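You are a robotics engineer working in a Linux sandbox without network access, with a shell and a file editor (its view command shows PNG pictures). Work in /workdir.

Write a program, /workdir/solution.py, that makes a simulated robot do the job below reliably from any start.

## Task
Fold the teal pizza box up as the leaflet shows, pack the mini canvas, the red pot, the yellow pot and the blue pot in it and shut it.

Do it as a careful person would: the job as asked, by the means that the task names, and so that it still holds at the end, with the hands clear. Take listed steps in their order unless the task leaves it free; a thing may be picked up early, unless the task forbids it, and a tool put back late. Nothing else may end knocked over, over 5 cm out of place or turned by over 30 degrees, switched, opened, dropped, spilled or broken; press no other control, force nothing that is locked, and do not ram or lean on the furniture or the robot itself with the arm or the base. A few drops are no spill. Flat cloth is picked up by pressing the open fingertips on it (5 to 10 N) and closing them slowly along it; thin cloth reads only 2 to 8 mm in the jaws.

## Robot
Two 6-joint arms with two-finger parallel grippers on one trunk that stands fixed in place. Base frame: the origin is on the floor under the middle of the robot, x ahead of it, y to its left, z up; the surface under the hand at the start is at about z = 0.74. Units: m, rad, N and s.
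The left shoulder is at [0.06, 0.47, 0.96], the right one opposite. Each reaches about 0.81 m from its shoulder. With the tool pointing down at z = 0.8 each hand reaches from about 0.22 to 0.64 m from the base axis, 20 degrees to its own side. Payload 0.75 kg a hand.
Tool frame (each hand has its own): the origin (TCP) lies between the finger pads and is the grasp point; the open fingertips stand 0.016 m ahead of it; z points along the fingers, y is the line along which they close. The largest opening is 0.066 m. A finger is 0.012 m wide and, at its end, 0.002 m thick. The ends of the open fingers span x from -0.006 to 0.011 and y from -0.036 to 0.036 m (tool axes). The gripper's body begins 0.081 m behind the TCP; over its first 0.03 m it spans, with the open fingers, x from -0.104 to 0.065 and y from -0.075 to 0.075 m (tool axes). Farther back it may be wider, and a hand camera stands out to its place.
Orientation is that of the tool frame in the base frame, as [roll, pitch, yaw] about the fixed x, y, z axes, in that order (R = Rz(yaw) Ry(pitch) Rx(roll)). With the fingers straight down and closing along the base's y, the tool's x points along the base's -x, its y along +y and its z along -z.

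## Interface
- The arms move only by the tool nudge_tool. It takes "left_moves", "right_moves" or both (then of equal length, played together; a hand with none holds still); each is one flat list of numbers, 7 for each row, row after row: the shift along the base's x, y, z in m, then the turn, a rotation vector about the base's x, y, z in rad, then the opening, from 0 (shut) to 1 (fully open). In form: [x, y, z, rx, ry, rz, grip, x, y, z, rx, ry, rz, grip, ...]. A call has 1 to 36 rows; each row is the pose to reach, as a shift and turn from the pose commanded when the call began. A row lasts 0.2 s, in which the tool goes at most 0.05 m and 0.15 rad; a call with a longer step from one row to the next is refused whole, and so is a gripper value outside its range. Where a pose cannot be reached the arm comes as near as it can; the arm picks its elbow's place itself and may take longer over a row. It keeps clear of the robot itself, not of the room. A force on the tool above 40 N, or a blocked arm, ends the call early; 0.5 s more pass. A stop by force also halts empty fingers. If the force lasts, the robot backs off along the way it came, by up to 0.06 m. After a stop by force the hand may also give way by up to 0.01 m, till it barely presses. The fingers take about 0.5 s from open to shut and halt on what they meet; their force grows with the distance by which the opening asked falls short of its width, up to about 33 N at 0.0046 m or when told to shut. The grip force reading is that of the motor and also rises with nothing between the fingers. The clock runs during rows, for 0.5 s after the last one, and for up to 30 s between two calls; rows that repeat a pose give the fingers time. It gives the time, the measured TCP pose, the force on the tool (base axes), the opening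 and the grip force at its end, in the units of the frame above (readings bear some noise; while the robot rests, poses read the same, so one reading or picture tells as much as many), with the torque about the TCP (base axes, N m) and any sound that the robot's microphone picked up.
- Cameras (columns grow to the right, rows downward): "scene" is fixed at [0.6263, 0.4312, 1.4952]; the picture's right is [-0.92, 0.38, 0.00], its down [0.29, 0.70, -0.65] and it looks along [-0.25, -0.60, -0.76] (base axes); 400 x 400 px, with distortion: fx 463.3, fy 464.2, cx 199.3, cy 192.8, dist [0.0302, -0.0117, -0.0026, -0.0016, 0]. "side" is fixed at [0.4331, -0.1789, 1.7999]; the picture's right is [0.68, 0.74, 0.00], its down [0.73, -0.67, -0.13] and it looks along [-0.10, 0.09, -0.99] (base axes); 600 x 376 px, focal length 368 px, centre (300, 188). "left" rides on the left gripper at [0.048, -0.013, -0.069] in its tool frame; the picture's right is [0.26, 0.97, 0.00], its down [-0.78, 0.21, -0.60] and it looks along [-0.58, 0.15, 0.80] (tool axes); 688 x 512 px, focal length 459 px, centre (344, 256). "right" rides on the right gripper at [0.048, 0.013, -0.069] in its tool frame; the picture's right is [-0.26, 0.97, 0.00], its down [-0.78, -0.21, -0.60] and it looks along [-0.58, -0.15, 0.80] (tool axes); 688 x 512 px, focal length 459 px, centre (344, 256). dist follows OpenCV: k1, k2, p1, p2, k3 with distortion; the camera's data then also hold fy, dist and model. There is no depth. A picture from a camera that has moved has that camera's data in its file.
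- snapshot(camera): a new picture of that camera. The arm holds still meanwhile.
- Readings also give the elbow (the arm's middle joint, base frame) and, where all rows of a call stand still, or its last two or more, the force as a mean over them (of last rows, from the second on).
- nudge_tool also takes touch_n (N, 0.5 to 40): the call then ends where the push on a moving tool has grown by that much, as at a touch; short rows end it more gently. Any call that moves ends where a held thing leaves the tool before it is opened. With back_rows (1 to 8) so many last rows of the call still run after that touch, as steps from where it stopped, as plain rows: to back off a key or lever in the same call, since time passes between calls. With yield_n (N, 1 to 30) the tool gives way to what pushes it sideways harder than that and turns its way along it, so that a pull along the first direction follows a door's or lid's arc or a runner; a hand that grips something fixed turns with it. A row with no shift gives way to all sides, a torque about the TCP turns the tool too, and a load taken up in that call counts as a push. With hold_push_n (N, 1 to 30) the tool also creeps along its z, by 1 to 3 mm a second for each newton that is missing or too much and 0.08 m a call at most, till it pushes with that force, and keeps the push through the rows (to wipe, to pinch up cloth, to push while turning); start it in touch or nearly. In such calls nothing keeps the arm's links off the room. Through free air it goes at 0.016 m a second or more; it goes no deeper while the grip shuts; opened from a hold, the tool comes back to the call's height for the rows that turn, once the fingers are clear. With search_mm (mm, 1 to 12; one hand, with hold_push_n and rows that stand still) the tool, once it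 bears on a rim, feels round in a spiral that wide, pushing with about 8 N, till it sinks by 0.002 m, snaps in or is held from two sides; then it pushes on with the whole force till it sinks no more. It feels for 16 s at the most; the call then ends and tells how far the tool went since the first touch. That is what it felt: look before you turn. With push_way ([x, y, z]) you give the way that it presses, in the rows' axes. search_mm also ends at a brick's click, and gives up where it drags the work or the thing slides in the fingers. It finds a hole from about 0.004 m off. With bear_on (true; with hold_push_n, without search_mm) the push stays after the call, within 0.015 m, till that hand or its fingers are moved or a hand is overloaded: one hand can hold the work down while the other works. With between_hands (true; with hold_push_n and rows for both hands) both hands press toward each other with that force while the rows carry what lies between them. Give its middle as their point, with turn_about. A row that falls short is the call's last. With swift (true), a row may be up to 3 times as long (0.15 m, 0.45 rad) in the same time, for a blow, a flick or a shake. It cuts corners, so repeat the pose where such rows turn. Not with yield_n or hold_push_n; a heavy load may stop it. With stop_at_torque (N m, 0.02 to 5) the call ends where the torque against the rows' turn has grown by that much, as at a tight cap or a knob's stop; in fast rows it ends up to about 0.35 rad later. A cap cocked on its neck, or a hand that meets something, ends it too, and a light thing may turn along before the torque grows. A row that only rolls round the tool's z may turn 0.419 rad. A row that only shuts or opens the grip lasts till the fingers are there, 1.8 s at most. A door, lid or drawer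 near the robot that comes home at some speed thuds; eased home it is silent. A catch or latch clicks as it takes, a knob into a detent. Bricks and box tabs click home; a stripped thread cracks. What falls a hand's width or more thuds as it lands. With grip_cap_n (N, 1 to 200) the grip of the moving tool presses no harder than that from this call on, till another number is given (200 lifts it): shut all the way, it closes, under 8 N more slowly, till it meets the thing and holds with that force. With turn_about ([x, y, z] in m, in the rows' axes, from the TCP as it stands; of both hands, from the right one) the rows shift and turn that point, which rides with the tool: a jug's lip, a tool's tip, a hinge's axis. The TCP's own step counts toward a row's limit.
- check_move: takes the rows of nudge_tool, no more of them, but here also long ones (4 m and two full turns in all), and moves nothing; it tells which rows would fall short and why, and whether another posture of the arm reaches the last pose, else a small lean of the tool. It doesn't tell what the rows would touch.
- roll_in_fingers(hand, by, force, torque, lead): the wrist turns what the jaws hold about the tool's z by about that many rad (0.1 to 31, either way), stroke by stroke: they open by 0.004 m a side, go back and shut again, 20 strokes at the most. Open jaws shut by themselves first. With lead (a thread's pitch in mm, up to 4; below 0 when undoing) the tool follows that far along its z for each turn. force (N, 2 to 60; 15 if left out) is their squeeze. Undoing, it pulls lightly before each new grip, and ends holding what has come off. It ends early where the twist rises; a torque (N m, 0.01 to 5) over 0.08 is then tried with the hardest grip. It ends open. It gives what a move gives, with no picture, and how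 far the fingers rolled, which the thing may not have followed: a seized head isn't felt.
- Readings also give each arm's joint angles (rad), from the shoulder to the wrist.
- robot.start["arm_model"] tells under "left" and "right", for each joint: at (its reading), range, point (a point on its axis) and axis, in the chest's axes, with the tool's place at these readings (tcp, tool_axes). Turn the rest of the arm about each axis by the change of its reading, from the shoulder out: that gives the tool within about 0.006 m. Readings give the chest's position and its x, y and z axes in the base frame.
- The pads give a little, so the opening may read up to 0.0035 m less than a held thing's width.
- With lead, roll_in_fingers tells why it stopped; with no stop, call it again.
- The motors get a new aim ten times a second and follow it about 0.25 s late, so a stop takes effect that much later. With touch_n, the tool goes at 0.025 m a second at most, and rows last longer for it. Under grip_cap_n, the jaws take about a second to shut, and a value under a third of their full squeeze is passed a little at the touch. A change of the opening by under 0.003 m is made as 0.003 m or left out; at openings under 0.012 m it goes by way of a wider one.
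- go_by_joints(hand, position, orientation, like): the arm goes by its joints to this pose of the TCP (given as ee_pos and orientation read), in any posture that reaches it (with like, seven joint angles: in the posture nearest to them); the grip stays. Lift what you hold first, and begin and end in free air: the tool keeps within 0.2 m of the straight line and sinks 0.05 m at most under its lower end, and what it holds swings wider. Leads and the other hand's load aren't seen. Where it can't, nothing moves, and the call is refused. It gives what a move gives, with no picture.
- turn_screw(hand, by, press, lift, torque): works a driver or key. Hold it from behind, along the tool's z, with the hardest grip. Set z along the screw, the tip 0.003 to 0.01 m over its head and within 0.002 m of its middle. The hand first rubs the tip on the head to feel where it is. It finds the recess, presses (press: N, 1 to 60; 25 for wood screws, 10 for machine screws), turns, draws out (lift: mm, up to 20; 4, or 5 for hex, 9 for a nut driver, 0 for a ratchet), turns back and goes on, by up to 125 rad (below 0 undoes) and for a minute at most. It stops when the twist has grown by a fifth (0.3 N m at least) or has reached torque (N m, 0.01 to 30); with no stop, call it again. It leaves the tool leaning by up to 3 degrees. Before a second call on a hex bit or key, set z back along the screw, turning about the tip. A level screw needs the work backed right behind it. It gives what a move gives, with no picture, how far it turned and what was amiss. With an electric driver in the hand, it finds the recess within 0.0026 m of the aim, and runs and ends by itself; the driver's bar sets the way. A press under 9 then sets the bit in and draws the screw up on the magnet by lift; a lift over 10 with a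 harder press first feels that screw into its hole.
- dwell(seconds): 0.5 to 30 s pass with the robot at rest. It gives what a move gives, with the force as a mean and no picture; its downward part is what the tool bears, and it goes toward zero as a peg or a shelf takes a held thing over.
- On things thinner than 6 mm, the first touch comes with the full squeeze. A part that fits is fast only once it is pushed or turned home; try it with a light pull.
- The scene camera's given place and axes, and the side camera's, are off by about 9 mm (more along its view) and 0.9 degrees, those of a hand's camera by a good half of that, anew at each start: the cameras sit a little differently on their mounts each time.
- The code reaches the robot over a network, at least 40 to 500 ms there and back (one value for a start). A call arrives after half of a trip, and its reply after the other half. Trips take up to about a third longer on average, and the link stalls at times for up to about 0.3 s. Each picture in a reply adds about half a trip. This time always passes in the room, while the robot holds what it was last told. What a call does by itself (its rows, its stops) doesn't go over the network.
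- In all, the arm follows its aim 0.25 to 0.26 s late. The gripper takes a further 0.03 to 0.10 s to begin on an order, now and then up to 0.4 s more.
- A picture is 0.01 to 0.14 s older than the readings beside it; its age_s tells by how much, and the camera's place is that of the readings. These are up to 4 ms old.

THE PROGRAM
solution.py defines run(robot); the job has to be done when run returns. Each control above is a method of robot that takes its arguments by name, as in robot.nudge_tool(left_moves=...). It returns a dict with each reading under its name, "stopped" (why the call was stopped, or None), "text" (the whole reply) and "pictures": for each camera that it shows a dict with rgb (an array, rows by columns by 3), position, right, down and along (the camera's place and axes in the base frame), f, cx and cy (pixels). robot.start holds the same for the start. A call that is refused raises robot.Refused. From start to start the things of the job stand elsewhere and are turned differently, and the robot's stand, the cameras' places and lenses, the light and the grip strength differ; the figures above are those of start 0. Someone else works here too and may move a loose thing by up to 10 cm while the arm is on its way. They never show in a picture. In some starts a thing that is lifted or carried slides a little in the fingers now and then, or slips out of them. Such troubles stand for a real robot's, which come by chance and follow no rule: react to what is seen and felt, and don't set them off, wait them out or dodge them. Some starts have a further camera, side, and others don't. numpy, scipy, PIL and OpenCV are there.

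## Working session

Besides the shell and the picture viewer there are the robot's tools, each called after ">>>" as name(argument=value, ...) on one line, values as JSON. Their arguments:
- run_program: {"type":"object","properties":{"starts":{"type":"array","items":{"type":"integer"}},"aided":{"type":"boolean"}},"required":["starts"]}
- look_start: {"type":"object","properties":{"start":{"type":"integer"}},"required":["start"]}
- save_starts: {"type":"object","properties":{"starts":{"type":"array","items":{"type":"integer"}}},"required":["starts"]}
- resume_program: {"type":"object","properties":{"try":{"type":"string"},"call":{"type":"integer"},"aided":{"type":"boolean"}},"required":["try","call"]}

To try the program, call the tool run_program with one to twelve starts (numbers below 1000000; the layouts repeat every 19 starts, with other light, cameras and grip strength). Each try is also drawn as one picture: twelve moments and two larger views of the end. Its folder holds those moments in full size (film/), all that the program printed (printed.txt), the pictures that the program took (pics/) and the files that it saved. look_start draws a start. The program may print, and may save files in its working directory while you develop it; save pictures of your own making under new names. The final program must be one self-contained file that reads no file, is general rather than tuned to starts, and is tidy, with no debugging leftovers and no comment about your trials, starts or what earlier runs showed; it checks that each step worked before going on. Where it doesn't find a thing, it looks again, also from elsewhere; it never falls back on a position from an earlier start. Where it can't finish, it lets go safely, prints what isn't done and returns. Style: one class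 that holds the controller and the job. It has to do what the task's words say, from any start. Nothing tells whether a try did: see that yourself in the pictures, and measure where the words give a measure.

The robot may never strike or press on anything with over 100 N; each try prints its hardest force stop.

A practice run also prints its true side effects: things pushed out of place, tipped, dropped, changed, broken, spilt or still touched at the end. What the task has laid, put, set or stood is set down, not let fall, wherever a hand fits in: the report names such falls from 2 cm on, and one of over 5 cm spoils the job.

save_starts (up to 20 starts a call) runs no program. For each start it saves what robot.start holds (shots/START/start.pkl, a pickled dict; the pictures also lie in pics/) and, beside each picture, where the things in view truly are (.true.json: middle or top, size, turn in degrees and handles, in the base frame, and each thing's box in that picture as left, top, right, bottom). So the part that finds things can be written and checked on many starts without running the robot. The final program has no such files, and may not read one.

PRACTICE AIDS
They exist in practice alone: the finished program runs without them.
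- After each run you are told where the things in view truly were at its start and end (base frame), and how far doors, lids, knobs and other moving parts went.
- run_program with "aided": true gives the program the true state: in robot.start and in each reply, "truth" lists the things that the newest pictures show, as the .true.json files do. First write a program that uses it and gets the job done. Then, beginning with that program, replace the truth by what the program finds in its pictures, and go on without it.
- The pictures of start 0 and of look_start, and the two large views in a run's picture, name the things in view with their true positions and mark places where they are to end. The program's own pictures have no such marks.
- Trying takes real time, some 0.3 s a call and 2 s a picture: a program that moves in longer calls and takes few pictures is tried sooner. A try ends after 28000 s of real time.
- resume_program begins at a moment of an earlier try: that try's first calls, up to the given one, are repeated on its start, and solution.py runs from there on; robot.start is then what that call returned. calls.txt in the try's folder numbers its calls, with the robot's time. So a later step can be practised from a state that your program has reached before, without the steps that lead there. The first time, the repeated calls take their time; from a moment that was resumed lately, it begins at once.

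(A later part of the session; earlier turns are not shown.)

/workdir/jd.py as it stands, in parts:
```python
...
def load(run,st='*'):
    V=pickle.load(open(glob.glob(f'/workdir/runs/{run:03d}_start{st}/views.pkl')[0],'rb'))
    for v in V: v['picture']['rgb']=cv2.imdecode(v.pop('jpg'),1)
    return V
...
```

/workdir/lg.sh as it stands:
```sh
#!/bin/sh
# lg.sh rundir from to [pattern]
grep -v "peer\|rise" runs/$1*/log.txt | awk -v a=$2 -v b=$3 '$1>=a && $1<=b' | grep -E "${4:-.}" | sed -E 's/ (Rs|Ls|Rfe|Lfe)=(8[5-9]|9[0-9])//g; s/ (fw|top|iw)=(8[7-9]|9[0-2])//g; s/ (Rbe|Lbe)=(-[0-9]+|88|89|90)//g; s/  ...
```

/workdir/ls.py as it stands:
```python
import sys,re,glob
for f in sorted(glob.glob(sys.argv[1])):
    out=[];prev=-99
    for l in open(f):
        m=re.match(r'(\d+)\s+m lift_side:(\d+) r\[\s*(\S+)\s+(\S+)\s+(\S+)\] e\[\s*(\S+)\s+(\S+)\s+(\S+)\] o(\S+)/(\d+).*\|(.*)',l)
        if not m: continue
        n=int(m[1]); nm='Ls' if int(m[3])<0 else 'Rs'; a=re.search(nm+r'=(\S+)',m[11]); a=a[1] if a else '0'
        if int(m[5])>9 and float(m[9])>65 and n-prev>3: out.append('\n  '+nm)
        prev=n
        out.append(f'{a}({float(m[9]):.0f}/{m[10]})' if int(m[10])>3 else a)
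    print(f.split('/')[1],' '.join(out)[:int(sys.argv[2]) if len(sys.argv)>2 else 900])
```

```bash
cd /workdir; W=160 ./lg.sh 076_start121 585 690 "curl|latch|raise|!!|SETB| v "; python ls.py 'runs/076_start121/log.txt' 900
```

```text
585 raise:1612 l[62 -162 54] e[2 0 -2] o66.0/0 r[70 30 71] e[-2 0 0] o1.8/33 | 375,-28,179 t16 Ls=84
586 raise:1613 r[86 32 16] e[0 2 -2] o2.0/33 | 367,-30,179 Ls=84 fw=13 top=6 iw=5
587 raise:1616 l[57 -69 69] e[-3 -3 0] o66.0/0 r[86 35 16] e[0 5 -2] o2.0/33 | 369,-35,178 Ls=84
589 raise:1619 l[60 -192 85] e[0 0 1] o66.0/0 r[86 35 16] e[-1 5 -2] o2.0/33 | 368,-35,178 Ls=84 fw=46
601 v 74 right 136 e(2,-1,0.5,t-0) Rbe-10
601 v 74 left 199 e(1,-1,0.7,t-0) Rbe-10
601 v 74 right 132 e(3,-1,0.3,t-0) Rbe-10 fw-4
601 v 74 left 197 e(1,-1,0.6,t-0) Rbe-10
609 curl:1633 l[-1 -208 43] e[-1 0 0] o40.0/0 r[1 54 6] e[1 -1 0] o65.8/0 | 366,-32,179 Rs=84 Ls=84 fw=46
610 curl:1640 l[0 -166 52] e[0 0 -1] o50.8/0 r[1 54 6] e[1 -1 0] o65.8/0 | 366,-32,179 Rs=84 Ls=84 fw=52
611 curl:1640 l[1 -129 60] e[1 1 2] o65.8/0 r[1 54 6] e[1 -1 0] o65.8/0 | 366,-32,179 Rs=84 Ls=84 fw=79 top=2
612 curl:1640 l[1 -97 59] e[1 -3 -3] o65.3/0 r[1 54 6] e[1 -1 0] o66.0/0 | 366,-32,179 Rs=84 Ls=84 Rfe=106 Lfe=107 top=18 iw=12
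613 curl:1640 l[-1 -79 56] e[-1 -5 -4] o54.1/0 r[1 54 6] e[1 -1 0] o66.0/0 | 366,-32,179 Rs=83 Ls=84 Rfe=108 Lfe=111 top=47 iw=11
614 curl:1640 l[-1 -71 50] e[-1 -4 1] o54.3/0 r[1 54 6] e[1 -1 0] o65.8/0 | 366,-32,179 Rs=84 Ls=84 Rfe=108 Lfe=110 top=65 iw=18
615 curl:1640 l[-1 -69 49] e[-1 2 9] o43.8/0 r[1 54 6] e[1 -1 0] o65.8/0 | 366,-33,179 Rfe=106 Lfe=107 top=52 iw=45
616 curl:1640 l[-2 -72 46] e[-2 4 16] o37.4/7 r[1 54 6] e[1 -1 0] o65.8/0 | 366,-33,179 Rfe=101 Lfe=102 top=29 iw=82
617 curl:1640 l[-2 -79 29] e[-2 1 6] o25.5/4 r[1 54 6] e[1 -1 0] o66.0/0 | 366,-33,179 top=58
618 !! stopped in row 1 (left hand): the held thing left the tool; the commanded pose is now the measured one []
620 curl:1640 l[-3 -82 26] e[-3 1 7] o19.4/3 r[1 55 6] e[1 0 1] o65.8/0 | 366,-33,179 top=59 iw=102
621 !! stopped in row 5 (left hand): the held thing left the tool; the commanded pose is now the measured one []
623 latch:1653 l[3 -87 6] e[3 -3 -11] o8.8/6 r[1 55 5] e[1 0 -1] o65.8/0 | 366,-33,179 top=61 iw=118
624 latch:1654 l[3 -87 7] e[3 1 -10] o8.4/19 r[1 55 5] e[1 0 -1] o66.0/0 | 366,-32,179 top=61 iw=118
625 latch:1662 l[4 -88 11] e[4 0 -11] o8.4/19 r[2 54 6] e[2 -1 1] o66.0/0 | 365,-32,180 t2 top=61 iw=119 bw=2
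626 latch:1663 l[5 -88 5] e[5 -1 -6] o8.6/14 r[1 55 5] e[1 0 0] o65.8/0 | 365,-32,180 top=61 iw=119
627 latch:1668 l[4 -88 9] e[4 0 -3] o30.1/1 r[1 54 6] e[1 -1 0] o65.8/0 | 365,-32,180 top=53 iw=113
628 latch:1669 l[3 -89 71] e[3 -1 -4] o29.7/0 r[1 54 6] e[1 -1 0] o65.8/0 | 365,-32,180 Rs=84 fw=52 top=33 iw=71
630 latch:1671 r[0 171 108] e[0 1 -2] o65.8/0 | 364,-33,180 Rs=84 fw=52 top=33 iw=70
631 latch:1672 l[2 -86 61] e[2 0 -1] o3.3/0 | 364,-33,180 Rs=84 fw=48 top=36 iw=80
633 latch:1674 l[1 -84 55] e[1 1 1] o0.0/23 | 364,-33,180 fw=48 top=37 iw=86
634 latch:1675 l[1 -87 97] e[1 -1 -3] o0.0/24 | 364,-33,180 fw=46 top=33 iw=71
634 SETBACK the tabs have not clicked ['fold:1697', 'latch_front_wall:1678'] | 364,-33,180 fw=46 top=33 iw=71
652 v 76 right 77 e(3,-1,0.1,t-0) Rbe-10 fw+47 top+42 iw+29
652 v 76 left 54 e(2,-1,0.4,t0) Rbe-10 fw+47 top+42 iw+29
652 v 76 right 63 e(3,-0,-0.1,t0) Rbe-10 fw+4 top-23 iw-66
652 v 76 left 58 e(2,-0,0.3,t0) Rbe-10 fw+4 top-23 iw-66
652 v 76 right 0 e(3,0,-0.3,t0) Rbe-10 fw+4 top+17 iw-16
652 v 76 left 134 e(2,0,0.5,t0) Rbe-10 top+14 iw-18
660 curl:1633 l[2 -209 43] e[2 -1 1] o41.6/0 r[-1 56 6] e[-1 1 0] o65.8/0 | 364,-33,180 Rs=84 fw=46 top=33 iw=70
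661 curl:1640 l[0 -165 54] e[0 1 1] o51.0/0 r[-1 56 6] e[-1 1 0] o65.8/0 | 364,-33,180 Rs=84 fw=46 top=33 iw=70
662 curl:1640 l[3 -127 59] e[3 3 1] o66.0/0 r[-1 56 6] e[-1 1 0] o65.8/0 | 364,-33,180 Rs=84 fw=46 top=33 iw=70
663 curl:1640 l[7 -91 60] e[7 3 -1] o66.0/0 r[-1 56 6] e[-1 1 0] o65.8/0 | 364,-33,180 Rs=84 fw=57 top=33 iw=70
664 curl:1640 l[4 -75 55] e[4 -2 -5] o54.3/0 r[-1 56 6] e[-1 1 0] o65.8/0 | 364,-34,180 Rs=84 fw=84 top=33 iw=70
665 curl:1640 l[3 -71 43] e[3 -4 -6] o54.3/0 r[-1 56 6] e[-1 1 0] o65.8/0 | 364,-34,180 Rs=84 fw=79 top=34 iw=73
666 curl:1640 l[2 -74 35] e[2 -3 -5] o46.0/8 r[-1 56 6] e[-1 1 0] o65.8/0 | 364,-34,180 fw=78 top=23 iw=99
667 curl:1640 l[2 -74 31] e[2 2 1] o41.6/30 r[-1 56 6] e[-1 1 0] o65.8/0 | 364,-34,180 fw=83 top=4 iw=123
668 curl:1640 l[2 -73 30] e[2 7 7] o40.9/28 r[-1 56 6] e[-1 1 0] o65.6/0 | 364,-34,180 fw=83 top=4 iw=124
669 curl:1640 l[2 -73 30] e[2 11 11] o40.7/26 r[-1 56 6] e[-1 1 0] o65.6/0 | 364,-34,180 fw=83 top=5 iw=124
670 latch:1653 l[5 -74 8] e[5 -1 -9] o39.2/4 r[-1 56 6] e[-1 1 0] o65.8/0 | 364,-34,180 fw=81 top=23 iw=106
671 latch:1654 l[5 -74 8] e[5 0 -9] o36.5/19 r[-1 56 6] e[-1 1 0] o65.8/0 | 364,-34,180 fw=83 top=13 iw=116
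672 latch:1657 l[7 -71 13] e[7 4 -8] o41.8/21 r[-1 55 6] e[-1 0 0] o65.8/0 | 363,-33,181 fw=76 top=17 iw=106
673 latch:1653 l[4 -77 5] e[4 -5 -9] o40.5/5 r[0 55 5] e[0 0 0] o65.8/0 | 363,-33,181 fw=78 top=25 iw=99
674 latch:1654 l[5 -77 5] e[5 -4 -9] o38.5/19 r[0 55 5] e[0 0 0] o65.8/0 | 363,-33,181 fw=80 top=11 iw=111
675 latch:1657 l[5 -73 10] e[5 1 -9] o39.8/21 r[0 55 5] e[0 0 0] o65.8/0 | 363,-33,181 fw=70 top=15 iw=102
676 latch:1653 l[5 -79 4] e[5 -6 -9] o40.0/7 r[0 55 5] e[0 0 0] o65.8/0 | 363,-33,181 fw=76 top=18 iw=104
677 latch:1654 l[4 -77 5] e[4 -4 -8] o39.2/20 r[-1 56 5] e[-1 1 0] o65.8/0 | 363,-34,181 fw=78 top=10 iw=109
678 latch:1657 l[5 -74 10] e[5 0 -8] o39.4/20 r[0 55 5] e[0 0 0] o65.8/0 | 363,-33,181 fw=69 top=7 iw=107
679 latch:1653 l[5 -78 5] e[5 -5 -8] o40.3/6 r[-1 56 5] e[-1 1 0] o65.8/0 | 363,-33,181 fw=76 top=20 iw=102
680 latch:1654 l[4 -77 6] e[4 -4 -7] o39.2/19 r[-1 56 6] e[-1 1 1] o65.8/0 | 363,-34,181 fw=78 top=11 iw=108
681 latch:1657 l[4 -74 10] e[4 0 -8] o39.2/19 r[-1 56 6] e[-1 1 1] o65.8/0 | 363,-34,181 fw=68 top=7 iw=108
682 latch:1653 l[4 -78 5] e[4 -5 -8] o40.3/6 r[-1 56 5] e[-1 1 0] o65.8/0 | 363,-34,181 fw=76 top=19 iw=102
683 latch:1654 l[4 -78 5] e[4 -5 -8] o39.2/20 r[-1 56 5] e[-1 1 0] o66.0/1 | 363,-34,181 fw=77 top=11 iw=109
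684 latch:1657 l[3 -74 10] e[3 0 -8] o39.4/19 r[-1 56 6] e[-1 1 1] o66.0/0 | 364,-34,181 fw=68 top=6 iw=108
685 latch:1653 l[3 -79 5] e[3 -6 -8] o40.3/6 r[-1 56 6] e[-1 1 1] o65.8/0 | 363,-34,181 fw=75 top=19 iw=102
686 latch:1654 l[4 -78 5] e[4 -5 -8] o39.6/17 r[-1 56 6] e[-1 1 1] o65.8/0 | 364,-34,181 fw=77 top=12 iw=107
687 latch:1657 l[3 -75 10] e[3 -1 -7] o39.6/18 r[-1 56 6] e[-1 1 0] o66.0/0 | 363,-34,181 fw=67 top=8 iw=106
687 SETBACK the front wall is not in the jaws ['fold:1697', 'latch_front_wall:1661'] | 363,-34,181 fw=67 top=8 iw=106
076_start121 
  Ls 0 0 0 0 0 0 0(58/9) 10(58/9) 0 0(57/10) 14(57/10) 0 0(57/9) 14(57/10) 0 0(57/9) 0 0 0(57/9) 0 0 0(57/9) 13(56/9) 0 0(57/8) 14(56/9) 0 0(57/8) 0 0 
  Rs 0 0 0 0 0(56/10) 10(56/8) 0 0(55/6) 0(55/8) 14(54/9) 0 0(57/5) 0(55/9) 15(55/10) 0 0(55/9) 0 0 0(55/6) 0(55/9) 14(54/8) 2 2(55/9) 19(54/8) 6 6(53/9) 6 6 6(59/9) 32(58/9) 12 13(53/6) 57(49/8) 25 25 26(43/13) 46(32/5) 61(21/4) 75 86(2/16) 124(4/17) 88(2/16) 66 
  Ls 11 11 11 11 11 11 11(55/10) 32(48/6) 11 11 11(48/16) 52(47/15) 22 22 23(45/15) 27(42/15) 28(41/12) 94 52 51 51 61 70 83(4/5) 127(3/17) 90(2/15) 66
```

```bash
cd /workdir; for s in 121 120 114 119; do echo $s; grep "set_side" runs/076_start$s/log.txt | sed -E 's/   m set_side//; s/ +/ /g; s/\[ /[/g; s/o6[56].[0-9]\/[0-9]//g' | awk 'NR%3==2' | cut -c1-170; done;  W=160 ./lg.sh 076_start120 330 345 "curl"
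```

```text
121
499:1489 l[0 -173 7] e[0 -1 1]  r[-20 32 23] e[0 2 2]  | 389,-62,161 Rs=65 Ls=139 Lfe=-4 Lbe=-4
506:1489 l[-2 -175 7] e[-2 -3 1]  r[10 32 24] e[-11 2 3]  | 415,-63,169 Rs=139 Ls=84 Rfe=-4 Rbe=-4
120
227:1489 l[1 -171 6] e[1 1 0]  r[-22 27 27] e[-1 -3 6]  | 411,-61,166 Rs=64 Ls=140 Lfe=-6 Lbe=-6
234:1489 l[0 -173 5] e[0 -1 -1]  r[21 31 27] e[0 1 6]  | 416,-60,167 Rs=141 Ls=86 Rfe=-7 Lfe=-9 Rbe=-7 Lbe=-9
114
244:1489 l[3 -173 4] e[3 -1 -1]  r[-23 30 27] e[-2 0 6]  | 393,-69,162 Rs=66 Ls=140 Lfe=-6 Lbe=-6
251:1489 l[1 -174 4] e[1 -2 -1]  r[19 30 26] e[-2 0 5]  | 403,-68,165 Rs=140 Ls=87 Rfe=-6 Lfe=-10 Rbe=-6 Lbe=-10
119
251:1489 l[1 -171 6] e[1 1 0]  r[-24 30 26] e[-3 0 5]  | 398,-76,168 Rs=64 Ls=140 Lfe=-6 Lbe=-6
258:1489 l[0 -173 6] e[0 -1 1]  r[18 31 25] e[-3 1 4]  | 408,-74,171 Rs=140 Ls=86 Rfe=-6 Lfe=-8 Rbe=-6 Lbe=-8
339 curl:1633 l[1 -207 45] e[1 1 3] o40.0/0 r[1 55 5] e[1 0 -1] o65.9/0 | 372,-31,181 fw=47
340 curl:1640 l[0 -165 56] e[0 2 3] o51.0/0 r[1 55 5] e[1 0 -1] o65.9/0 | 372,-31,181 fw=54
341 curl:1640 l[2 -128 61] e[2 2 3] o65.6/0 r[1 55 5] e[1 0 -1] o65.9/0 | 372,-31,181 fw=79 top=2
342 curl:1640 l[2 -95 60] e[2 -1 -2] o65.1/0 r[1 55 5] e[1 0 -1] o65.9/0 | 372,-31,181 top=20 iw=12
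343 curl:1640 l[1 -77 57] e[1 -4 -3] o53.7/0 r[2 55 5] e[2 0 -1] o65.9/0 | 372,-32,181 top=49 iw=11
344 curl:1640 l[0 -69 47] e[0 -2 -1] o54.0/0 r[2 55 4] e[2 0 -2] o65.9/0 | 372,-32,181 top=74 iw=12
345 curl:1640 l[0 -69 41] e[0 1 1] o43.7/1 r[2 55 4] e[2 0 -2] o65.9/0 | 372,-32,181 iw=13
```

```bash
cd /workdir; grep -E "^6(10|11|12|13|14|15|16|17|20) " runs/076_start121/log.txt | cut -d'|' -f2; echo; grep -E "^34[0-9] " runs/076_start120/log.txt | cut -d'|' -f2; python - <<'E'
import pickle
S=pickle.load(open('/workdir/runs/076_start121/states.pkl','rb'))
E
ls runs/076_start121/ runs/076_start121/film; grep -n "" runs/076_start121/calls.txt | sed -n '610,616p' | cut -c1-250
```

```text
 366,-32,179 Rs=84 Ls=84 Rfe=88 Lfe=88 fw=52
 366,-32,179 Rs=84 Ls=84 Rfe=88 Lfe=88 fw=79 top=2
 366,-32,179 Rs=84 Ls=84 Rfe=106 Lfe=107 fw=92 top=18 iw=12
 366,-32,179 Rs=83 Ls=84 Rfe=108 Lfe=111 fw=92 top=47 iw=11
 366,-32,179 Rs=84 Ls=84 Rfe=108 Lfe=110 fw=92 top=65 iw=18
 366,-33,179 Rs=85 Ls=85 Rfe=106 Lfe=107 fw=92 top=52 iw=45
 366,-33,179 Rs=85 Ls=86 Rfe=101 Lfe=102 fw=91 top=29 iw=82
 366,-33,179 Rs=86 Ls=86 Rfe=89 Lfe=89 fw=88 top=58 iw=92
 366,-33,179 Rs=87 Ls=87 Rfe=90 Lfe=90 fw=89 top=59 iw=102

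 372,-31,181 Rs=87 Ls=86 Rfe=88 Lfe=88 Rbe=-11 Lbe=-9 fw=54
 372,-31,181 Rs=87 Ls=86 Rfe=88 Lfe=88 Rbe=-11 Lbe=-9 fw=79 top=2
 372,-31,181 Rs=87 Ls=86 Rfe=90 Lfe=91 Rbe=-11 Lbe=-9 fw=90 top=20 iw=12
 372,-32,181 Rs=87 Ls=86 Rfe=91 Lfe=92 Rbe=-11 Lbe=-9 fw=91 top=49 iw=11
 372,-32,181 Rs=88 Ls=87 Rfe=93 Lfe=94 Rbe=-11 Lbe=-9 fw=91 top=74 iw=12
 372,-32,181 Rs=89 Ls=90 Rfe=93 Lfe=94 Rbe=-11 Lbe=-9 fw=91 top=92 iw=13
 372,-32,181 Rs=90 Ls=90 Rfe=92 Lfe=93 Rbe=-11 Lbe=-9 fw=91 top=98 iw=26
 372,-32,181 Rs=90 Ls=90 Rfe=91 Lfe=92 Rbe=-11 Lbe=-9 fw=90 top=98 iw=45
348 !! stopped in row 1 (left hand): the held thing left the tool; the commanded pose is now the measured one []
runs/076_start121/:
calls.txt
film
film.png
log.txt
pics
printed.txt
solution.py
states.pkl
views.pkl

runs/076_start121/film:
00_0s.png
01_55s.png
02_100s.png
03_162s.png
04_229s.png
05_358s.png
06_495s.png
07_723s.png
08_849s.png
09_1048s.png
10_1226s.png
11_1446s.png
610:610 1236.8 s nudge_tool
611:611 1238.5 s nudge_tool
612:612 1240.1 s nudge_tool
613:613 1241.3 s nudge_tool
614:614 1242.8 s nudge_tool
615:615 1244.2 s nudge_tool
616:616 1245.4 s nudge_tool
```

```bash
cd /workdir; for s in 121 120 118; do echo $s; grep "set_side" runs/076_start$s/log.txt | sed -E 's/   m set_side//; s/ +/ /g; s/\[ /[/g; s/o6[56].[0-9]\/[0-9]//g; s/l\[[^]]*\] e\[[^]]*\]//' | cut -c1-170; done; grep -E "^49[0-9] " runs/076_start121/log.txt | grep " v "
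```

```text
121
497:1487   r[-86 30 29] e[2 0 0]  | 397,-64,163 Rs=65 Ls=66
499:1489   r[-20 32 23] e[0 2 2]  | 389,-62,161 Rs=65 Ls=139 Lfe=-4 Lbe=-4
501:1492   r[-80 31 36] e[-2 1 1]  | 387,-61,160 Rs=65 Ls=85
504:1487   r[93 30 27] e[3 0 -1]  | 387,-61,160 Rs=65 Ls=85
506:1489   r[10 32 24] e[-11 2 3]  | 415,-63,169 Rs=139 Ls=84 Rfe=-4 Rbe=-4
508:1492   r[78 31 34] e[0 1 -1]  | 417,-62,169 Rs=84 Ls=84
120
225:1487   r[-91 30 29] e[-1 0 2]  | 413,-61,166 Rs=64 Ls=64
227:1489   r[-22 27 27] e[-1 -3 6]  | 411,-61,166 Rs=64 Ls=140 Lfe=-6 Lbe=-6
229:1492   r[-79 32 34] e[-2 2 -1]  | 410,-60,165 Rs=64 Ls=87 Lfe=-9 Lbe=-9
232:1487   r[88 30 29] e[-2 0 1]  | 410,-60,165 Rs=64 Ls=86 Lfe=-9 Lbe=-9
234:1489   r[21 31 27] e[0 1 6]  | 416,-60,167 Rs=141 Ls=86 Rfe=-7 Lfe=-9 Rbe=-7 Lbe=-9
236:1492   r[79 29 34] e[2 -1 0]  | 417,-59,167 Rs=87 Ls=86 Rfe=-11 Lfe=-9 Rbe=-11 Lbe=-9
118
188:1487   r[-90 30 30] e[0 0 3]  | 412,-79,173 Rs=65 Ls=64
190:1489   r[-25 29 26] e[-4 -1 5]  | 411,-79,173 Rs=65 Ls=140 Lfe=-6 Lbe=-6
192:1492   r[-78 31 35] e[0 1 0]  | 410,-79,172 Rs=65 Ls=86 Lfe=-8 Lbe=-8
195:1487   r[89 31 30] e[0 1 1]  | 410,-79,172 Rs=65 Ls=86 Lfe=-8 Lbe=-8
197:1489   r[19 32 25] e[-2 2 4]  | 417,-78,174 Rs=141 Ls=86 Rfe=-6 Lfe=-8 Rbe=-7 Lbe=-8
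199:1492   r[78 30 33] e[0 0 -1]  | 418,-78,175 Rs=86 Ls=86 Rfe=-9 Lfe=-8 Rbe=-9 Lbe=-8
491   v 65 right 81 e(1,-0,-0.1,t-0) 
491   v 65 left 224 e(2,-1,-0.1,t-0) 
```

```bash
cd /workdir; cat src/e_things.py
```

```text
    # --------------------------------------------------------------------------- the things

    def obstacles(self, name):
        """Points of the box and of the other things."""
        return np.vstack([self.box_points()] + [carry(pose, THINGS[other].points)
                                                for other, pose in self.places.items() if other != name])

    def grasp(self, hand, name, lean, pose=None):
        """A pose of the tips that takes a thing with this lean and touches nothing else, or None."""
        thing, pose = THINGS[name], self.places[name] if pose is None else pose
        middle = pose[:3, 3] - (thing.height - 10) * Z
        outward = bearing(middle - SHOULDER[hand])
        if thing.colour:
            looks = outward + np.array([0, -30, 30, -60, 60, -90, 90])
        else:
            looks = [outward + wrap(2 * (bearing(pose[:3, 1]) - outward)) / 2]
        others = self.obstacles(name)
        for look in looks:
            tips = shift(middle) @ tool(look, lean, look + 180) @ shift(5 * Z)
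            fingers = carry(tips, np.outer((-1, 1), Y) * (thing.width / 2 + 11))
            if self.reaches(hand, tips, tips @ shift(-30 * Z)) and gap(fingers, others) > 10:
                return tips
        return None

    def delivery(self, name, grasp, point, look):
        """The turn about the upright and the shift that set a held thing on a point of a surface."""
        foot = self.places[name][:3, 3] * (1, 1, 0) + TABLE * Z
        return shift(point) @ spin(Z, look - bearing(-grasp[:3, 0])) @ shift(-foot)

    def transfer(self, hand, name, grasp, motion):
        """Take a thing, carry it low but clear of the box, set it down and let it go."""
        thing, end, point = THINGS[name], motion @ grasp, self.places[name][:3, 3]
        self.make_room(hand, end[:3, 3])
        self.glide(hand, Aim(grasp @ shift(-60 * Z), min(thing.width + 18, OPEN)))
        score, pose = self.spot(self.view(hand), name, point)
        if score > 1 and length(pose[:3, 3] - point) > 8:
            self.places[name] = pose
            raise Setback(f'the {name} has been moved')
        self.move(hand, Aim(grasp @ shift(-24 * Z)))
        self.settle(hand)
        self.move(hand, Aim(grasp), step=8)
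        self.move(hand, Aim(grasp, 0), wait=3, grip_cap_n=16)
        if abs(self.width(hand) - thing.grip) > 6:
            raise Setback(f'the {name} is not in the jaws')
        self.arms[hand].unload = Aim(grasp)
        box = self.box_points()
        walls = box[box[:, 2] > TABLE + 10]
        way = [between(grasp, end, part) for part in np.linspace(0, 1, 13)]
        lifts = [np.interp(gap(pose[:3, 3], walls), (85, 125), (OVER_WALL, OVER_THINGS)) for pose in way]
        self.move(hand, *(Aim(shift(lift * Z) @ pose) for lift, pose in zip(lifts, way)), step=30, loaded=True)
        self.arms[hand].unload = Aim(end)
        self.settle(hand)
        self.move(hand, Aim(shift(8 * Z) @ end), Aim(shift(-Z) @ end, wrench=-2 * np.eye(6)[2]),
                  step=10, loaded=True)
        if abs(self.width(hand) - thing.grip) > 6:
            raise Setback(f'the {name} has slipped out')
        self.places[name], self.arms[hand].unload = motion @ self.places[name], None
        self.move(hand, Aim(end, thing.width + 8), wait=1)
        self.move(hand, Aim(end @ shift(-30 * Z)), Aim(shift(70 * Z) @ end @ shift(-30 * Z)))

    def bare(self, point):
        """Whether a point is on the table and clear of the leaflet, going by where things stood."""
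        beyond = any(bearing(first) >= bearing(point) and length(first[:2]) <= length(point[:2])
                     for first in self.first_places)
        return ((beyond or inside(SURELY_TABLE, point)) and point[0] + point[1] < 850
                and bearing(point) > min(map(bearing, self.first_places)) - 2)

    def plan_aside(self, name, keep_out, reach):
        """The easiest way to move a thing out of an area, to within a reach of the left shoulder."""
        thing, start = THINGS[name], self.places[name][:3, 3]
        size, others = length(thing.points).max(), self.obstacles(name)
        spots = [np.array([x, y, TABLE]) for x in range(300, 670, 15) for y in range(-200, 400, 15)]
        spots = [spot for spot in spots if gap(spot, keep_out) > size + 28
                 and gap(spot, others) > size + 24 and gap(spot, SHOULDER['left'][None]) < reach and self.bare(spot)]
        spots.sort(key=lambda spot: length(spot - start) + 4 * max(length(spot - SHOULDER['left']) - 670, 0))
        options = []
        for hand in SIDE:
            for lean in range(0, 41, 5):
                grasp = self.grasp(hand, name, lean)
                for rank, spot in enumerate(spots if grasp is not None else []):
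                    motion = self.delivery(name, grasp, spot, bearing(spot - SHOULDER[hand]))
                    if self.reaches(hand, motion @ grasp, shift(OVER_THINGS * Z) @ motion @ grasp):
                        options.append((rank + lean / 3, hand, grasp, motion))
                        break
        return min(options, key=lambda option: option[0], default=(None,) * 4)[1:]

    def draw_nearer(self, name):
        """Slide a thing under a fingertip to where a hand can take it upright."""
        thing, pose = THINGS[name], self.places[name]
        others, options = self.obstacles(name), []
        for hand in SIDE:
            turn = self.leaning(hand, pose[None, :3, 3], bearing(pose[:3, 3] - SHOULDER[hand]))
            for way in bearing(SHOULDER[hand] - pose[:3, 3]) + np.arange(-45, 46, 15):
                for distance in range(30, 170, 10) if turn is not None else ():
                    slide = distance * heading(way)
                    if self.grasp(hand, name, 15, shift(slide) @ pose) is not None:
                        swept = carry(shift(np.linspace(0.2 * slide, slide, 8)) @ pose, thing.points)
                        room = min(gap(swept.reshape(-1, 3), others), 25)
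                        options.append((distance - 8 * room, hand, turn, slide * 1.15))
                        break
        if not options:
            raise Setback(f'no hand can take the {name}')
        _, hand, turn, slide = min(options, key=lambda option: option[0])
        self.drag({hand: (np.linspace(pose[:3, 3], pose[:3, 3] + slide, 2), turn)}, 6)
        self.places[name] = shift(slide / 1.15) @ pose

    def set_aside(self, name, keep_out, reach):
        for _ in range(3):
            self.locate(name, self.plan_aside(name, keep_out, reach)[0])
            hand, grasp, motion = self.plan_aside(name, keep_out, reach)
            if hand:
                return self.transfer(hand, name, grasp, motion)
            self.draw_nearer(name)
        raise Setback(f'there is no way to move the {name} aside')

    def find_things(self):
        for name in THINGS:
            if name not in self.places:
                self.survey(name)
        self.first_places = [pose[:3, 3] for pose in self.places.values()]

    def clear_workplace(self):
        """Move aside what lies where the box is to be slid and folded."""
        stations = self.route() + [FOR_FRONT]
        route = np.vstack([np.linspace(start, end, 10) for start, end in zip(stations, stations[1:])])
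        keep_out = carry(laid(route), EDGES.points[EDGES.cut][::3]).reshape(-1, 3)
        keep_out = np.vstack([keep_out, carry(laid(route[::2]), DOTS.points[::2]).reshape(-1, 3)])
        for name, thing in THINGS.items():
            if name not in self.places:
                self.survey(name)
            if gap(carry(self.places[name], thing.points), keep_out) < 18:
                self.set_aside(name, keep_out, 900)

    # --------------------------------------------------------------------------- sliding the blank

    def drag(self, strokes, push):
        """Press shut fingertips on something and draw it along their paths."""
        def aim(hand, point, force=np.zeros(3)):
            return Aim(shift(point) @ strokes[hand][1], 0, np.r_[force, 0, 0, 0])

        for hand, (path, _) in strokes.items():
            if len(strokes) == 1:
                self.make_room(hand, path.mean(0))
            self.rise(hand, 70)
        for hand in sorted(strokes, key=lambda hand: length(self.goal(hand)[:3, 3] - REST[hand]), reverse=True):
            self.glide(hand, aim(hand, strokes[hand][0][0] + 50 * Z))
        self.move_both({hand: [aim(hand, path[0] + 8 * Z), aim(hand, path[0] + Z, -push * Z)]
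                        for hand, (path, _) in strokes.items()}, step=12, grip_cap_n=10)
        self.move_both({hand: [aim(hand, end + Z, push * (0.5 * (end - start) / length(end - start) - Z))
                               for start, end in zip(path, path[1:])]
                        for hand, (path, _) in strokes.items()}, step=10)
        self.move_both({hand: [aim(hand, path[-1] + Z, -push * Z), aim(hand, path[-1] + 5 * Z),
                               aim(hand, path[-1] + 70 * Z)] for hand, (path, _) in strokes.items()})

    def route(self):
        """The places through which the flat blank slides to where its sides are raised."""
        x, y, turn = self.box_place()
        turn = wrap(turn - 90) + 90
        detour = DETOUR[int(y < DETOUR[0][1] + 25 and turn > 0):] if turn < 80 else ()
        return [np.array(place, float) for place in ((x, y, turn), *detour, FOR_SIDES)]

    def plan_stroke(self, start, end):
        """Paths for fingertips that bring the blank nearer to a place, and where it will then be."""
        handles = HANDLES if self.angle('left side') + self.angle('right side') < 10 else HANDLES[abs(HANDLES[:, 0]) < 50]
        for part in np.array([1, 0.6, 0.3]) * min(1, 45 / (abs(end[2] - start[2]) + 1e-6)):
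            route = np.linspace(start, start + 1.08 * part * (end - start), 5)
            paths = np.swapaxes(carry(laid(route), handles + 2 * HALF_CARD * Z), 0, 1)
            paths = [path for path in paths if all(inside(PRESSABLE, point) for point in path)]
            strokes = {hand: [(path, self.leaning(hand, path, 20 * SIDE[hand])) for path in paths] for hand in SIDE}
            pairs = [{'left': left, 'right': right} for left in strokes['left'] for right in strokes['right']
                     if left[1] is not None and right[1] is not None
                     and (left[0] - right[0])[:, 1].min() > 130 and length(left[0][0] - right[0][0]) > 250]
            if pairs:
                return max(pairs, key=lambda pair: length(pair['left'][0][0] - pair['right'][0][0])
                           - 400 * sum(1 + turn[2, 2] for _, turn in pair.values())), start + part * (end - start)
        middle = self.blank_middle() + HALF_CARD * Z
        hand = min(SIDE, key=lambda hand: length(SHOULDER[hand] - middle))
        slide = (end - start) * (1, 1, 0) + (0.1, 0, 0)
        path = middle + np.outer((0, 1), slide * min(1, 80 / length(slide)))
        turn = self.leaning(hand, path, 20 * SIDE[hand])
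        if turn is None:
            raise Setback('no hand reaches the blank')
        return {hand: (path, turn)}, start + path[1] - path[0]

    def slide_blank(self):
        """Slide and turn the flat blank to where its sides are raised."""
        for stroke in range(14):
            start, end, *_ = self.route()
            lack, ease = start - FOR_SIDES, 1 + max(stroke - 6, 0) / 6
            if length(lack[:2]) < 14 * ease and abs(lack[2]) < 5 * ease:
                return
            strokes, reached = self.plan_stroke(start, end)
            self.drag(strokes, 8)
            self.disturb(12, 3 + abs(reached[2] - start[2]) / 6)
            self.mean[PLACE] = reached
            self.park('left')
            self.track_box(self.peer('right', self.blank_middle(), 30, 190))
        raise Setback('the blank does not slide into place')
```

```bash
cd /workdir; for s in 120 127 119; do echo == $s; grep "STEP 1[1-6]\|SETBACK" runs/076_start$s/log.txt | sed -E 's/ (Rs|Ls|Rfe|Lfe|fw|top|iw)=(8[5-9]|9[0-9])//g' | cut -c1-190; done; cat plan.py; cat mock.py
```

```text
== 120
464 STEP 11 folding the flap t=883 wall=1401 cpu=25 | 390,-5,166 lid=4 Lw=86 flap=68 e(-2,-6,-0.5,t-0) lid-5
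505 SETBACK there is no way to move the mini canvas aside ['pack:1859', 'set_aside:1249'] | 409,31,166 lid=4 Rw=86 Lw=86 flap=68
540 SETBACK there is no way to move the mini canvas aside ['pack:1859', 'set_aside:1249'] | 409,31,166 lid=4 Rw=86 Lw=86 flap=68
563 STEP 12 packing the mini canvas t=1016 wall=1591 cpu=32 | 410,30,166 Rbe=88 bw=30 flap=68 e(-2,-6,-1.1,t0) 
582 STEP 13 packing the red pot t=1042 wall=1643 cpu=32 | 410,30,166 Rbe=88 Lbe=88 bw=30 lid=4 Rw=86 Lw=85 e(-2,-6,-1.1,t0) lid-4
609 SETBACK there is no way to move the yellow pot aside ['pack:1859', 'set_aside:1249'] | 408,31,164 Rbe=88 Lbe=88 bw=26 lid=3 Rw=86 Lw=83 flap=68
644 SETBACK there is no way to move the yellow pot aside ['pack:1859', 'set_aside:1249'] | 408,30,163 Lbe=88 bw=21 Rw=86 Lw=83 flap=68
679 SETBACK there is no way to move the yellow pot aside ['pack:1859', 'set_aside:1249'] | 414,30,148 Rbe=88 Lbe=88 bw=18 lid=2 Rw=86 Lw=83 flap=63
== 127
231 SETBACK stopped in row 4 (right hand): the force on the tool passed its limit at 41 N (the readings are from after the stop); the commanded pose is now the measured one ['fold_sides:1510
488 SETBACK the box is not to be seen ['raise_lid:1803', 'watch_lid:1756', 'track_box:1084'] | 389,-14,164 Rbe=79 Lbe=84 bw=9
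521 SETBACK the right hand does not reach [374. -58. 973.] ['raise_lid:1801', 'swing:1772', 'move:661', 'move_both:653', 'need_posture:556'] | 397,-14,166 t4 lid=40 flap=-2
606 STEP 11 folding the flap t=1114 wall=1847 cpu=31 | 394,-15,165 lid=26 Lw=68 flap=68 e(-4,2,0.6,t-0) lid-19 Lw+24
647 SETBACK there is no way to move the mini canvas aside ['pack:1859', 'set_aside:1249'] | 369,1,182 lid=27 Rw=86 Lw=68 flap=68
674 STEP 12 packing the mini canvas t=1218 wall=1974 cpu=36 | 368,1,182 Rbe=78 Lbe=84 bw=8 e(41,21,-16.8,t0) bw+19
694 STEP 13 packing the red pot t=1248 wall=2010 cpu=36 | 279,201,315 t83 Lbe=84 bw=12 lid=33 e(130,-179,-149.8,t-83) bw+15 lid-26
745 SETBACK the yellow pot is not to be seen ['pack:1851', 'locate:1131', 'survey:1110'] | 457,203,276 t80 Lbe=84 bw=12 lid=33 Lw=69
796 SETBACK the yellow pot is not to be seen ['pack:1851', 'locate:1131', 'survey:1110'] | 290,259,247 t81 Lbe=84 bw=12 lid=33
847 SETBACK the yellow pot is not to be seen ['pack:1851', 'locate:1131', 'survey:1110'] | 460,204,281 t78 Lbe=84 bw=12 lid=33 Lw=69
== 119
99 SETBACK there is no way to move the mini canvas aside ['clear_workplace:1267', 'set_aside:1249'] | 480,-18,200 
491 STEP 11 folding the flap t=946 wall=1499 cpu=25 | 392,-13,165 Lw=78 flap=69 e(-3,-0,1.5,t0) lid-5
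527 STEP 12 packing the mini canvas t=1002 wall=1583 cpu=28 | 412,22,165 Rbe=85 Lbe=92 bw=33 Rw=84 e(-1,-3,0.3,t-0) bw+4
547 STEP 13 packing the red pot t=1035 wall=1643 cpu=28 | 412,21,165 Rbe=85 Lbe=92 bw=33 Rw=84 Lw=78 e(-1,-2,0.3,t-0) bw+4
566 STEP 14 packing the yellow pot t=1063 wall=1684 cpu=29 | 412,21,165 Rbe=85 Lbe=92 flap=69 e(-1,-2,0.3,t-0) 
583 STEP 15 packing the blue pot t=1087 wall=1716 cpu=29 | 412,21,165 Rbe=85 Rw=84 flap=69 e(-1,-2,0.3,t-0) 
612 SETBACK stopped in row 35 (right hand): the force on the tool passed its limit at 40 N (the readings are from after the stop); the commanded pose is now the measured one ['shut:1896', 't
649 SETBACK stopped in row 35 (right hand): the force on the tool passed its limit at 40 N (the readings are from after the stop); the commanded pose is now the measured one ['shut:1896', 't
686 SETBACK stopped in row 35 (right hand): the force on the tool passed its limit at 40 N (the readings are from after the stop); the commanded pose is now the measured one ['shut:1896', 't
from jd import *
def layout(st):
    T=ut.truth(st); b=ut.boxpose(T); b=np.array([b[0]*1000,b[1]*1000,np.degrees(b[2])%360])
    return b,{n:np.r_[np.array(T[n]['centre'][:2])*1000,T[n].get('yaw',0)] for n in THINGS if n in T},[t for k,t in T.items() if 'leaf' in k]
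def px(p): p=np.asarray(p,float); return np.int32(np.stack([(500-p[...,1])*.3,(850-p[...,0])*.3],-1))
def canvas():
    im=np.full((255,360,3),255,np.uint8); cv2.line(im,px((190,500)).tolist(),px((190,-700)).tolist(),(0,0,0))
    for h in SIDE: cv2.circle(im,px(SHOULDER[h][:2]).tolist(),int(590*.3),(200,200,200))
    return im
def dbox(im,b,c=(0,150,150)):
    P=shift((b[0],b[1],0))@spin(Z,b[2])
    for r in RINGS: cv2.polylines(im,[px(carry(P,r)[:,:2])],True,c)
def ditems(im,I):
    for (n,p),c in zip(I.items(),((200,0,200),(255,0,0),(200,180,0),(0,0,255))):
        if n[0]=='m': cv2.fillPoly(im,[px(carry(shift((p[0],p[1],0))@spin(Z,p[2]),[(-26,-38,0),(26,-38,0),(26,38,0),(-26,38,0)])[:,:2])],c)
        else: cv2.circle(im,px(p[:2]).tolist(),6,c,-1)
if __name__=='__main__':
    ims=[]
    for st in range(19):
        b,I,L=layout(st); im=canvas(); dbox(im,b); ditems(im,I)
        for t in L:
            s=np.array(t['size'])*500; cv2.polylines(im,[px(carry(shift(np.array(t['centre'])*1000)@spin(Z,t['yaw']),[(-s[0],-s[1],0),(s[0],-s[1],0),(s[0],s[1],0),(-s[0],s[1],0)])[:,:2])],True,(100,100,100))
        cv2.putText(im,str(st),(5,20),0,.6,(0,0,0)); cv2.rectangle(im,(0,0),(359,254),(0,0,0)); ims.append(im)
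        print(st,b.round().astype(int),[p.round().astype(int).tolist()[:3 if n[0]=='m' else 2] for n,p in I.items()])
    ut.save('a',ut.tile(ims,4))
from plan import *
class Mock(Off):
    "perfect robot; records reach margins and clearance"
    def __init__(s): super().__init__(); s.rec=[]; s.tag=''
    def call(s,control,**k): s.sounds='click'; return {}
    def joints(s,h): return s.arms[h].joints if hasattr(s.arms[h],'joints') else super().joints(h)
    def anchor(s,h): s.arms[h].adrift=False
    def send(s,rows,**k): pass
    def settle(s,*h): pass
    def command(s,h,q,o,w):
        r=super().command(h,q,o,w); s.rec.append((s.tag,h,q,s.goal(h),s.goal(OTHER[h]),o)); return r
    def clamp(s,h,aim,*a): s.move(h,aim._replace(opening=0))
    def width(s,h): return s.w
    def squeeze(s,h): return 9
    def view(s,*a): pass
    def spot(s,*a): return 0,None
    def track_box(s,*a): pass
    def locate(s,*a): pass
    def slide_blank(s): s.suppose_box(np.array(FOR_SIDES)+s.off)
    def lift_side(s,n):
        s.w=7; s.reading=dict(s.reading); s.reading['right_torque']=np.zeros(3); super().lift_side(n); s.w=9
    def transfer(s,h,n,*a): s.w=THINGS[n].grip; super().transfer(h,n,*a); s.w=9
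BODY=np.array([(x,y,z) for x in(-108,61) for y in(-75,75) for z in(-96,-126)]+[(0,0,0),(0,0,-214)])
def go(off=(0,0,0),st=17,verbose=True):
    s=Mock(); s.off=np.array(off); s.w=9; b,I,L=layout(st); s.suppose_box(b)
    s.places={n:shift((p[0],p[1],TABLE+THINGS[n].height))@spin(Z,p[2]) for n,p in I.items()}; out=[]
    for title,step in list(s.steps())[3:]:
        s.tag=title
        try: step()
        except Setback as e: out.append(f'{title}: {e}'); s.let_go()
    if verbose:
        for t in dict.fromkeys(r[0] for r in s.rec):
            for h in SIDE:
                R=[r for r in s.rec if r[0]==t and r[1]==h]
                if not R: continue
                Q=np.array([r[2] for r in R]); m=np.minimum(Q-JOINT_LOW,JOINT_HIGH-Q).min(0); P=carry(np.array([r[3] for r in R]),BODY).reshape(-1,3)
                leaf=((P[:,:2]-(513,-360))@(-.73,.68)+(P[:,2]-740)*.3).min(); beam=np.maximum(P[:,0]-195,P[:,2]-835).min()
                print(f'{t:28s}{h[0]} rows {len(R):4d} margins',m.round(2),f'leaf {leaf:.0f} beam {beam:.0f} xmax {P[:,0].max():.0f} zbody {P.reshape(-1,10,3)[:,:8,2].min()-740:.0f}')
    return out
if __name__=='__main__': print(go())
```

```bash
cd /workdir; python plan.py
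```

```text
0 [ 285 -173  147] [[594, -101, 26], [593, 110], [407, 128], [509, 50]]
1 [400 -52 192] [[441, 362, 84], [559, 237], [314, 322], [449, 219]]
2 [ 310 -181  156] [[603, 239, -50], [365, 129], [526, 153], [455, 30]]
3 [ 294 -192  119] [[527, 7, -178], [323, 90], [575, -98], [437, 189]]
4 [ 495 -113  179] [[603, 300, -88], [546, 208], [446, 249], [395, 387]]
5 [480 -18 200] [[558, 223, -177], [631, 282], [459, 271], [390, 257]]
6 [ 353 -101  156] [[607, 53, -36], [400, 166], [570, -175], [603, 168]]
7 [ 433 -260  114] [[663, 163, -10], [460, -36], [548, -28], [361, -34]]
8 [ 284 -119  160] [[531, 21, 134], [410, 120], [505, -145], [622, 143]]
9 [418 -90 190] [[349, 244, 107], [358, 360], [541, 223], [253, 263]]
10 [ 311 -148  113] [[627, 188, -86], [498, 257], [311, 74], [467, 76]]
11 [366 -43 213] [[396, 239, 176], [303, 223], [517, 323], [569, 210]]
12 [ 329 -249   99] [[581, 79, -49], [379, -24], [585, -19], [485, -26]]
13 [ 341 -256  145] [[643, 84, 134], [501, 175], [508, -71], [550, -1]]
14 [ 379 -131   19] [[456, 225, -20], [549, 230], [248, 323], [368, 413]]
15 [418 -84 211] [[358, 278, 108], [536, 221], [606, 325], [448, 252]]
16 [ 351 -183  171] [[610, 157, -81], [446, 144], [581, 10], [569, -136]]
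17 [408 -32 177] [[551, 341, -136], [433, 311], [379, 222], [285, 218]]
18 [505  -2 187] [[342, 317, -88], [538, 286], [465, 304], [352, 211]]
```

View /workdir/v/a.png

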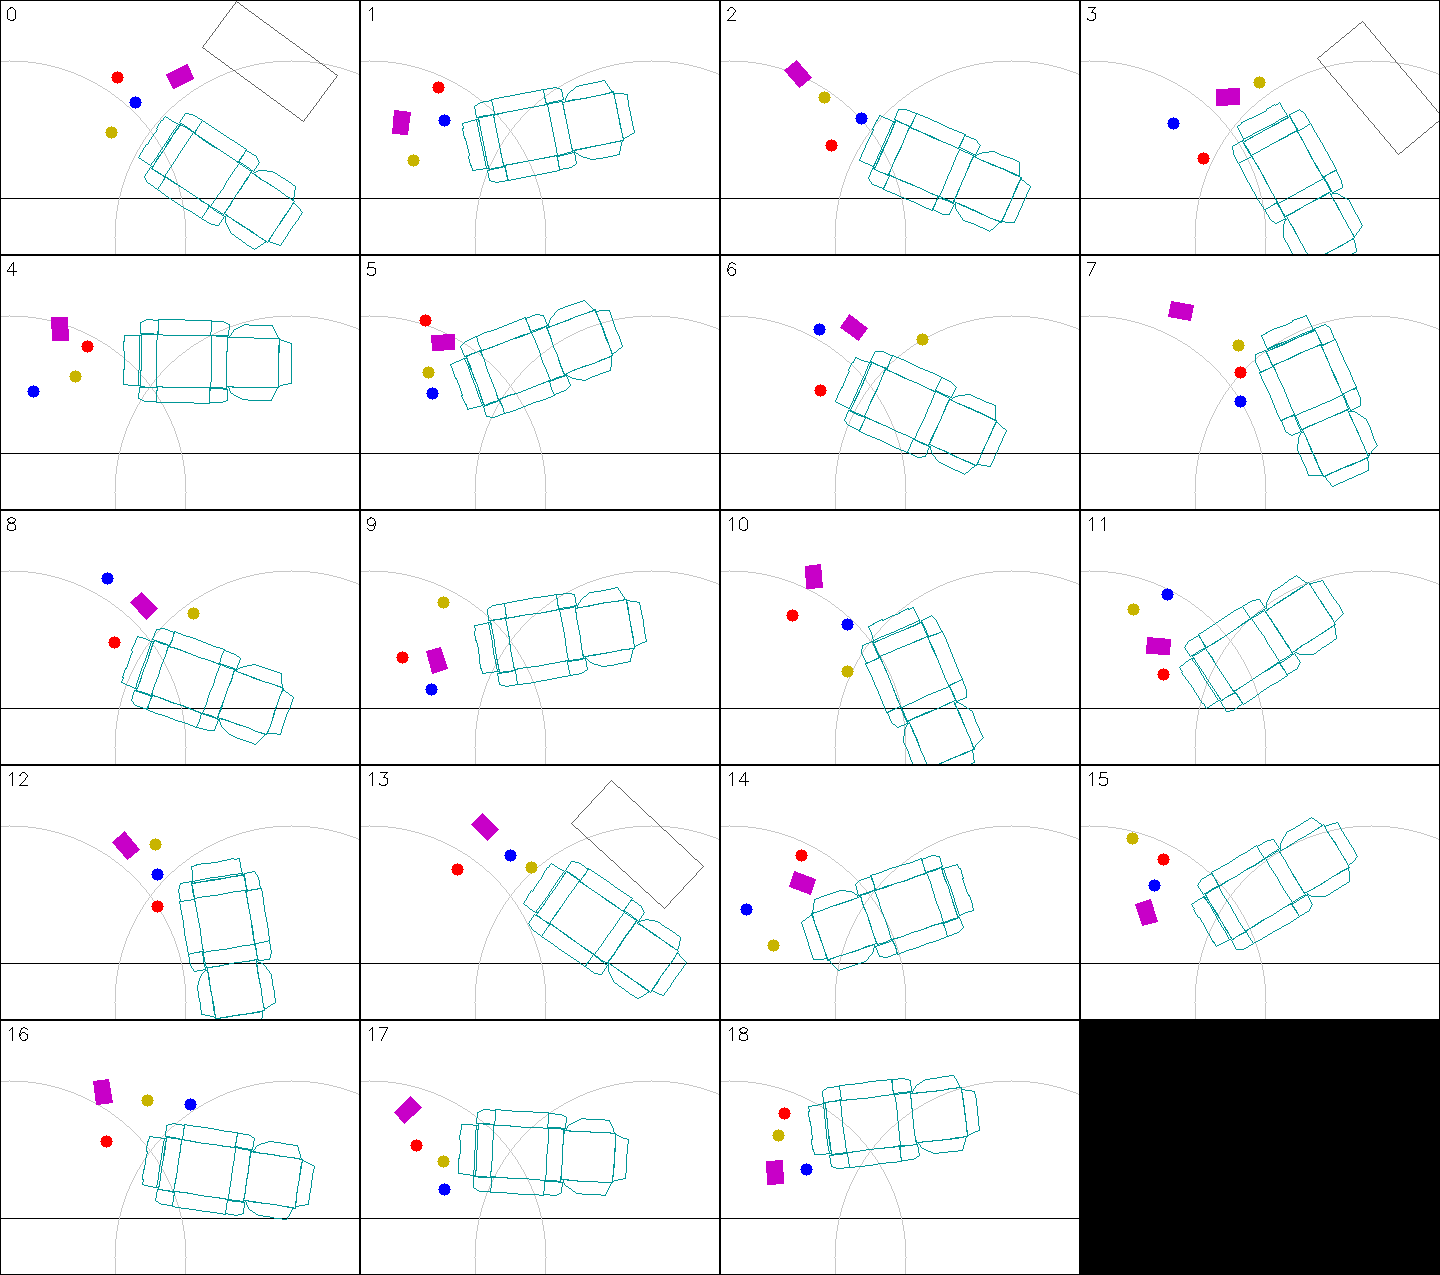

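```bash
cd /workdir; python - <<'E'
from jd import *
for st,rng in ((120,(464,565)),(127,(606,700)),(119,(75,108))):
    V=pickle.load(open(f'runs/076_start{st}/views.pkl','rb')); last=None
    for v in V:
        if rng[0]<=v['n']<=rng[1]:
            t=v['truth']['mini canvas']; c=(np.array(t['centre'])*1000).round().astype(int).tolist()+[round(t['yaw'])]
            if c!=last: print(st,v['n'],c,end=' ; ')
            last=c
    print()
E
W=110 ./lg.sh 076_start120 480 520 "drag| s "; W=120 ./lg.sh 076_start119 76 100 "drag| s |transfer"
```

```text
120 470 [631, 80, 749, 56] ; 120 492 [563, 102, 749, 56] ; 120 500 [545, 135, 749, 57] ; 120 516 [510, 142, 749, 57] ; 120 527 [443, 168, 749, 57] ; 120 535 [410, 182, 749, 57] ; 120 551 [414, 226, 749, 58] ; 120 563 [375, 6, 752, -16] ; 
127 612 [643, 84, 749, 134] ; 127 634 [502, 88, 749, 134] ; 127 642 [505, 131, 749, 134] ; 127 658 [484, 156, 749, 134] ; 127 674 [376, 2, 752, -16] ; 127 694 [278, 220, 948, 139] ; 127 699 [498, 90, 828, 85] ; 
119 75 [558, 223, 749, -177] ; 119 86 [550, 267, 749, -176] ; 119 94 [544, 318, 749, -176] ; 
481 s 58 left mini canvas near 1.2 [-2. -10.]
484 s 59 left mini canvas near 1.2 [-2. -10.]
487 drag:1282 l[-200 -103 18] e[2 -1 -1] o0.0/18 | 409,31,166 lid=4 Rw=86 Lw=86 flap=68
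488 drag:1284 l[-128 -107 19] e[4 1 0] o0.0/18 | 409,31,166 lid=4 Rw=86 flap=68
489 drag:1287 l[-132 -107 89] e[0 2 1] o0.0/18 | 409,31,166 lid=4 Rw=86 Lw=86 flap=68
492 s 60 left mini canvas near 1.3 [1. -9.]
495 drag:1282 l[-129 -106 17] e[3 1 -2] o4.1/3 | 409,31,166 lid=4 Rw=86 flap=68
496 drag:1284 l[-102 -134 17] e[2 -6 -2] o0.0/14 | 409,31,166 lid=4 Rw=86 Lw=86 flap=68
497 drag:1287 l[-107 -132 87] e[-2 -4 -1] o0.0/13 | 409,31,166 lid=4 Rw=86 Lw=86 flap=68
500 s 61 left mini canvas near 1.3 [1. -9.]
503 drag:1282 l[-104 -138 17] e[3 -3 -2] o0.0/13 | 409,31,166 lid=4 Rw=86 Lw=86 flap=68
504 drag:1284 l[-67 -137 17] e[5 1 -2] o0.0/14 | 409,31,166 lid=4 Rw=86 flap=68
505 drag:1287 l[-74 -135 89] e[-1 3 1] o0.0/14 | 409,31,166 lid=4 Rw=86 Lw=86 flap=68
516 s 62 left mini canvas near 1.3 [-0. -7.]
519 s 63 left mini canvas near 1.3 [-0. -7.]
78 s 25 left mini canvas near 1.2 [2. -1.]
81 drag:1282 l[560 225 757] e[0 3 -2] o0.0/22 | 480,-18,200 
82 drag:1284 l[553 271 758] e[4 16 -1] o0.0/23 | 480,-18,200 
83 drag:1287 l[551 258 826] e[2 4 -2] o0.0/23 | 480,-18,200 
86 s 26 left mini canvas near 1.2 [0. -1.]
89 drag:1282 l[550 270 758] e[0 3 -1] o22.3/2 | 480,-18,200 
90 drag:1284 l[539 314 757] e[2 15 -2] o0.0/20 | 480,-18,200 
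91 drag:1287 l[537 303 826] e[0 5 -2] o0.0/20 | 480,-18,200 
94 s 27 left mini canvas near 1.2 [3. -1.]
97 drag:1282 l[545 318 758] e[-2 1 -1] o22.6/2 | 480,-18,200 
98 drag:1284 l[531 363 758] e[0 15 -1] o0.0/9 | 480,-18,200 
99 drag:1287 l[533 352 826] e[2 4 -2] o0.0/9 | 480,-18,200 
```

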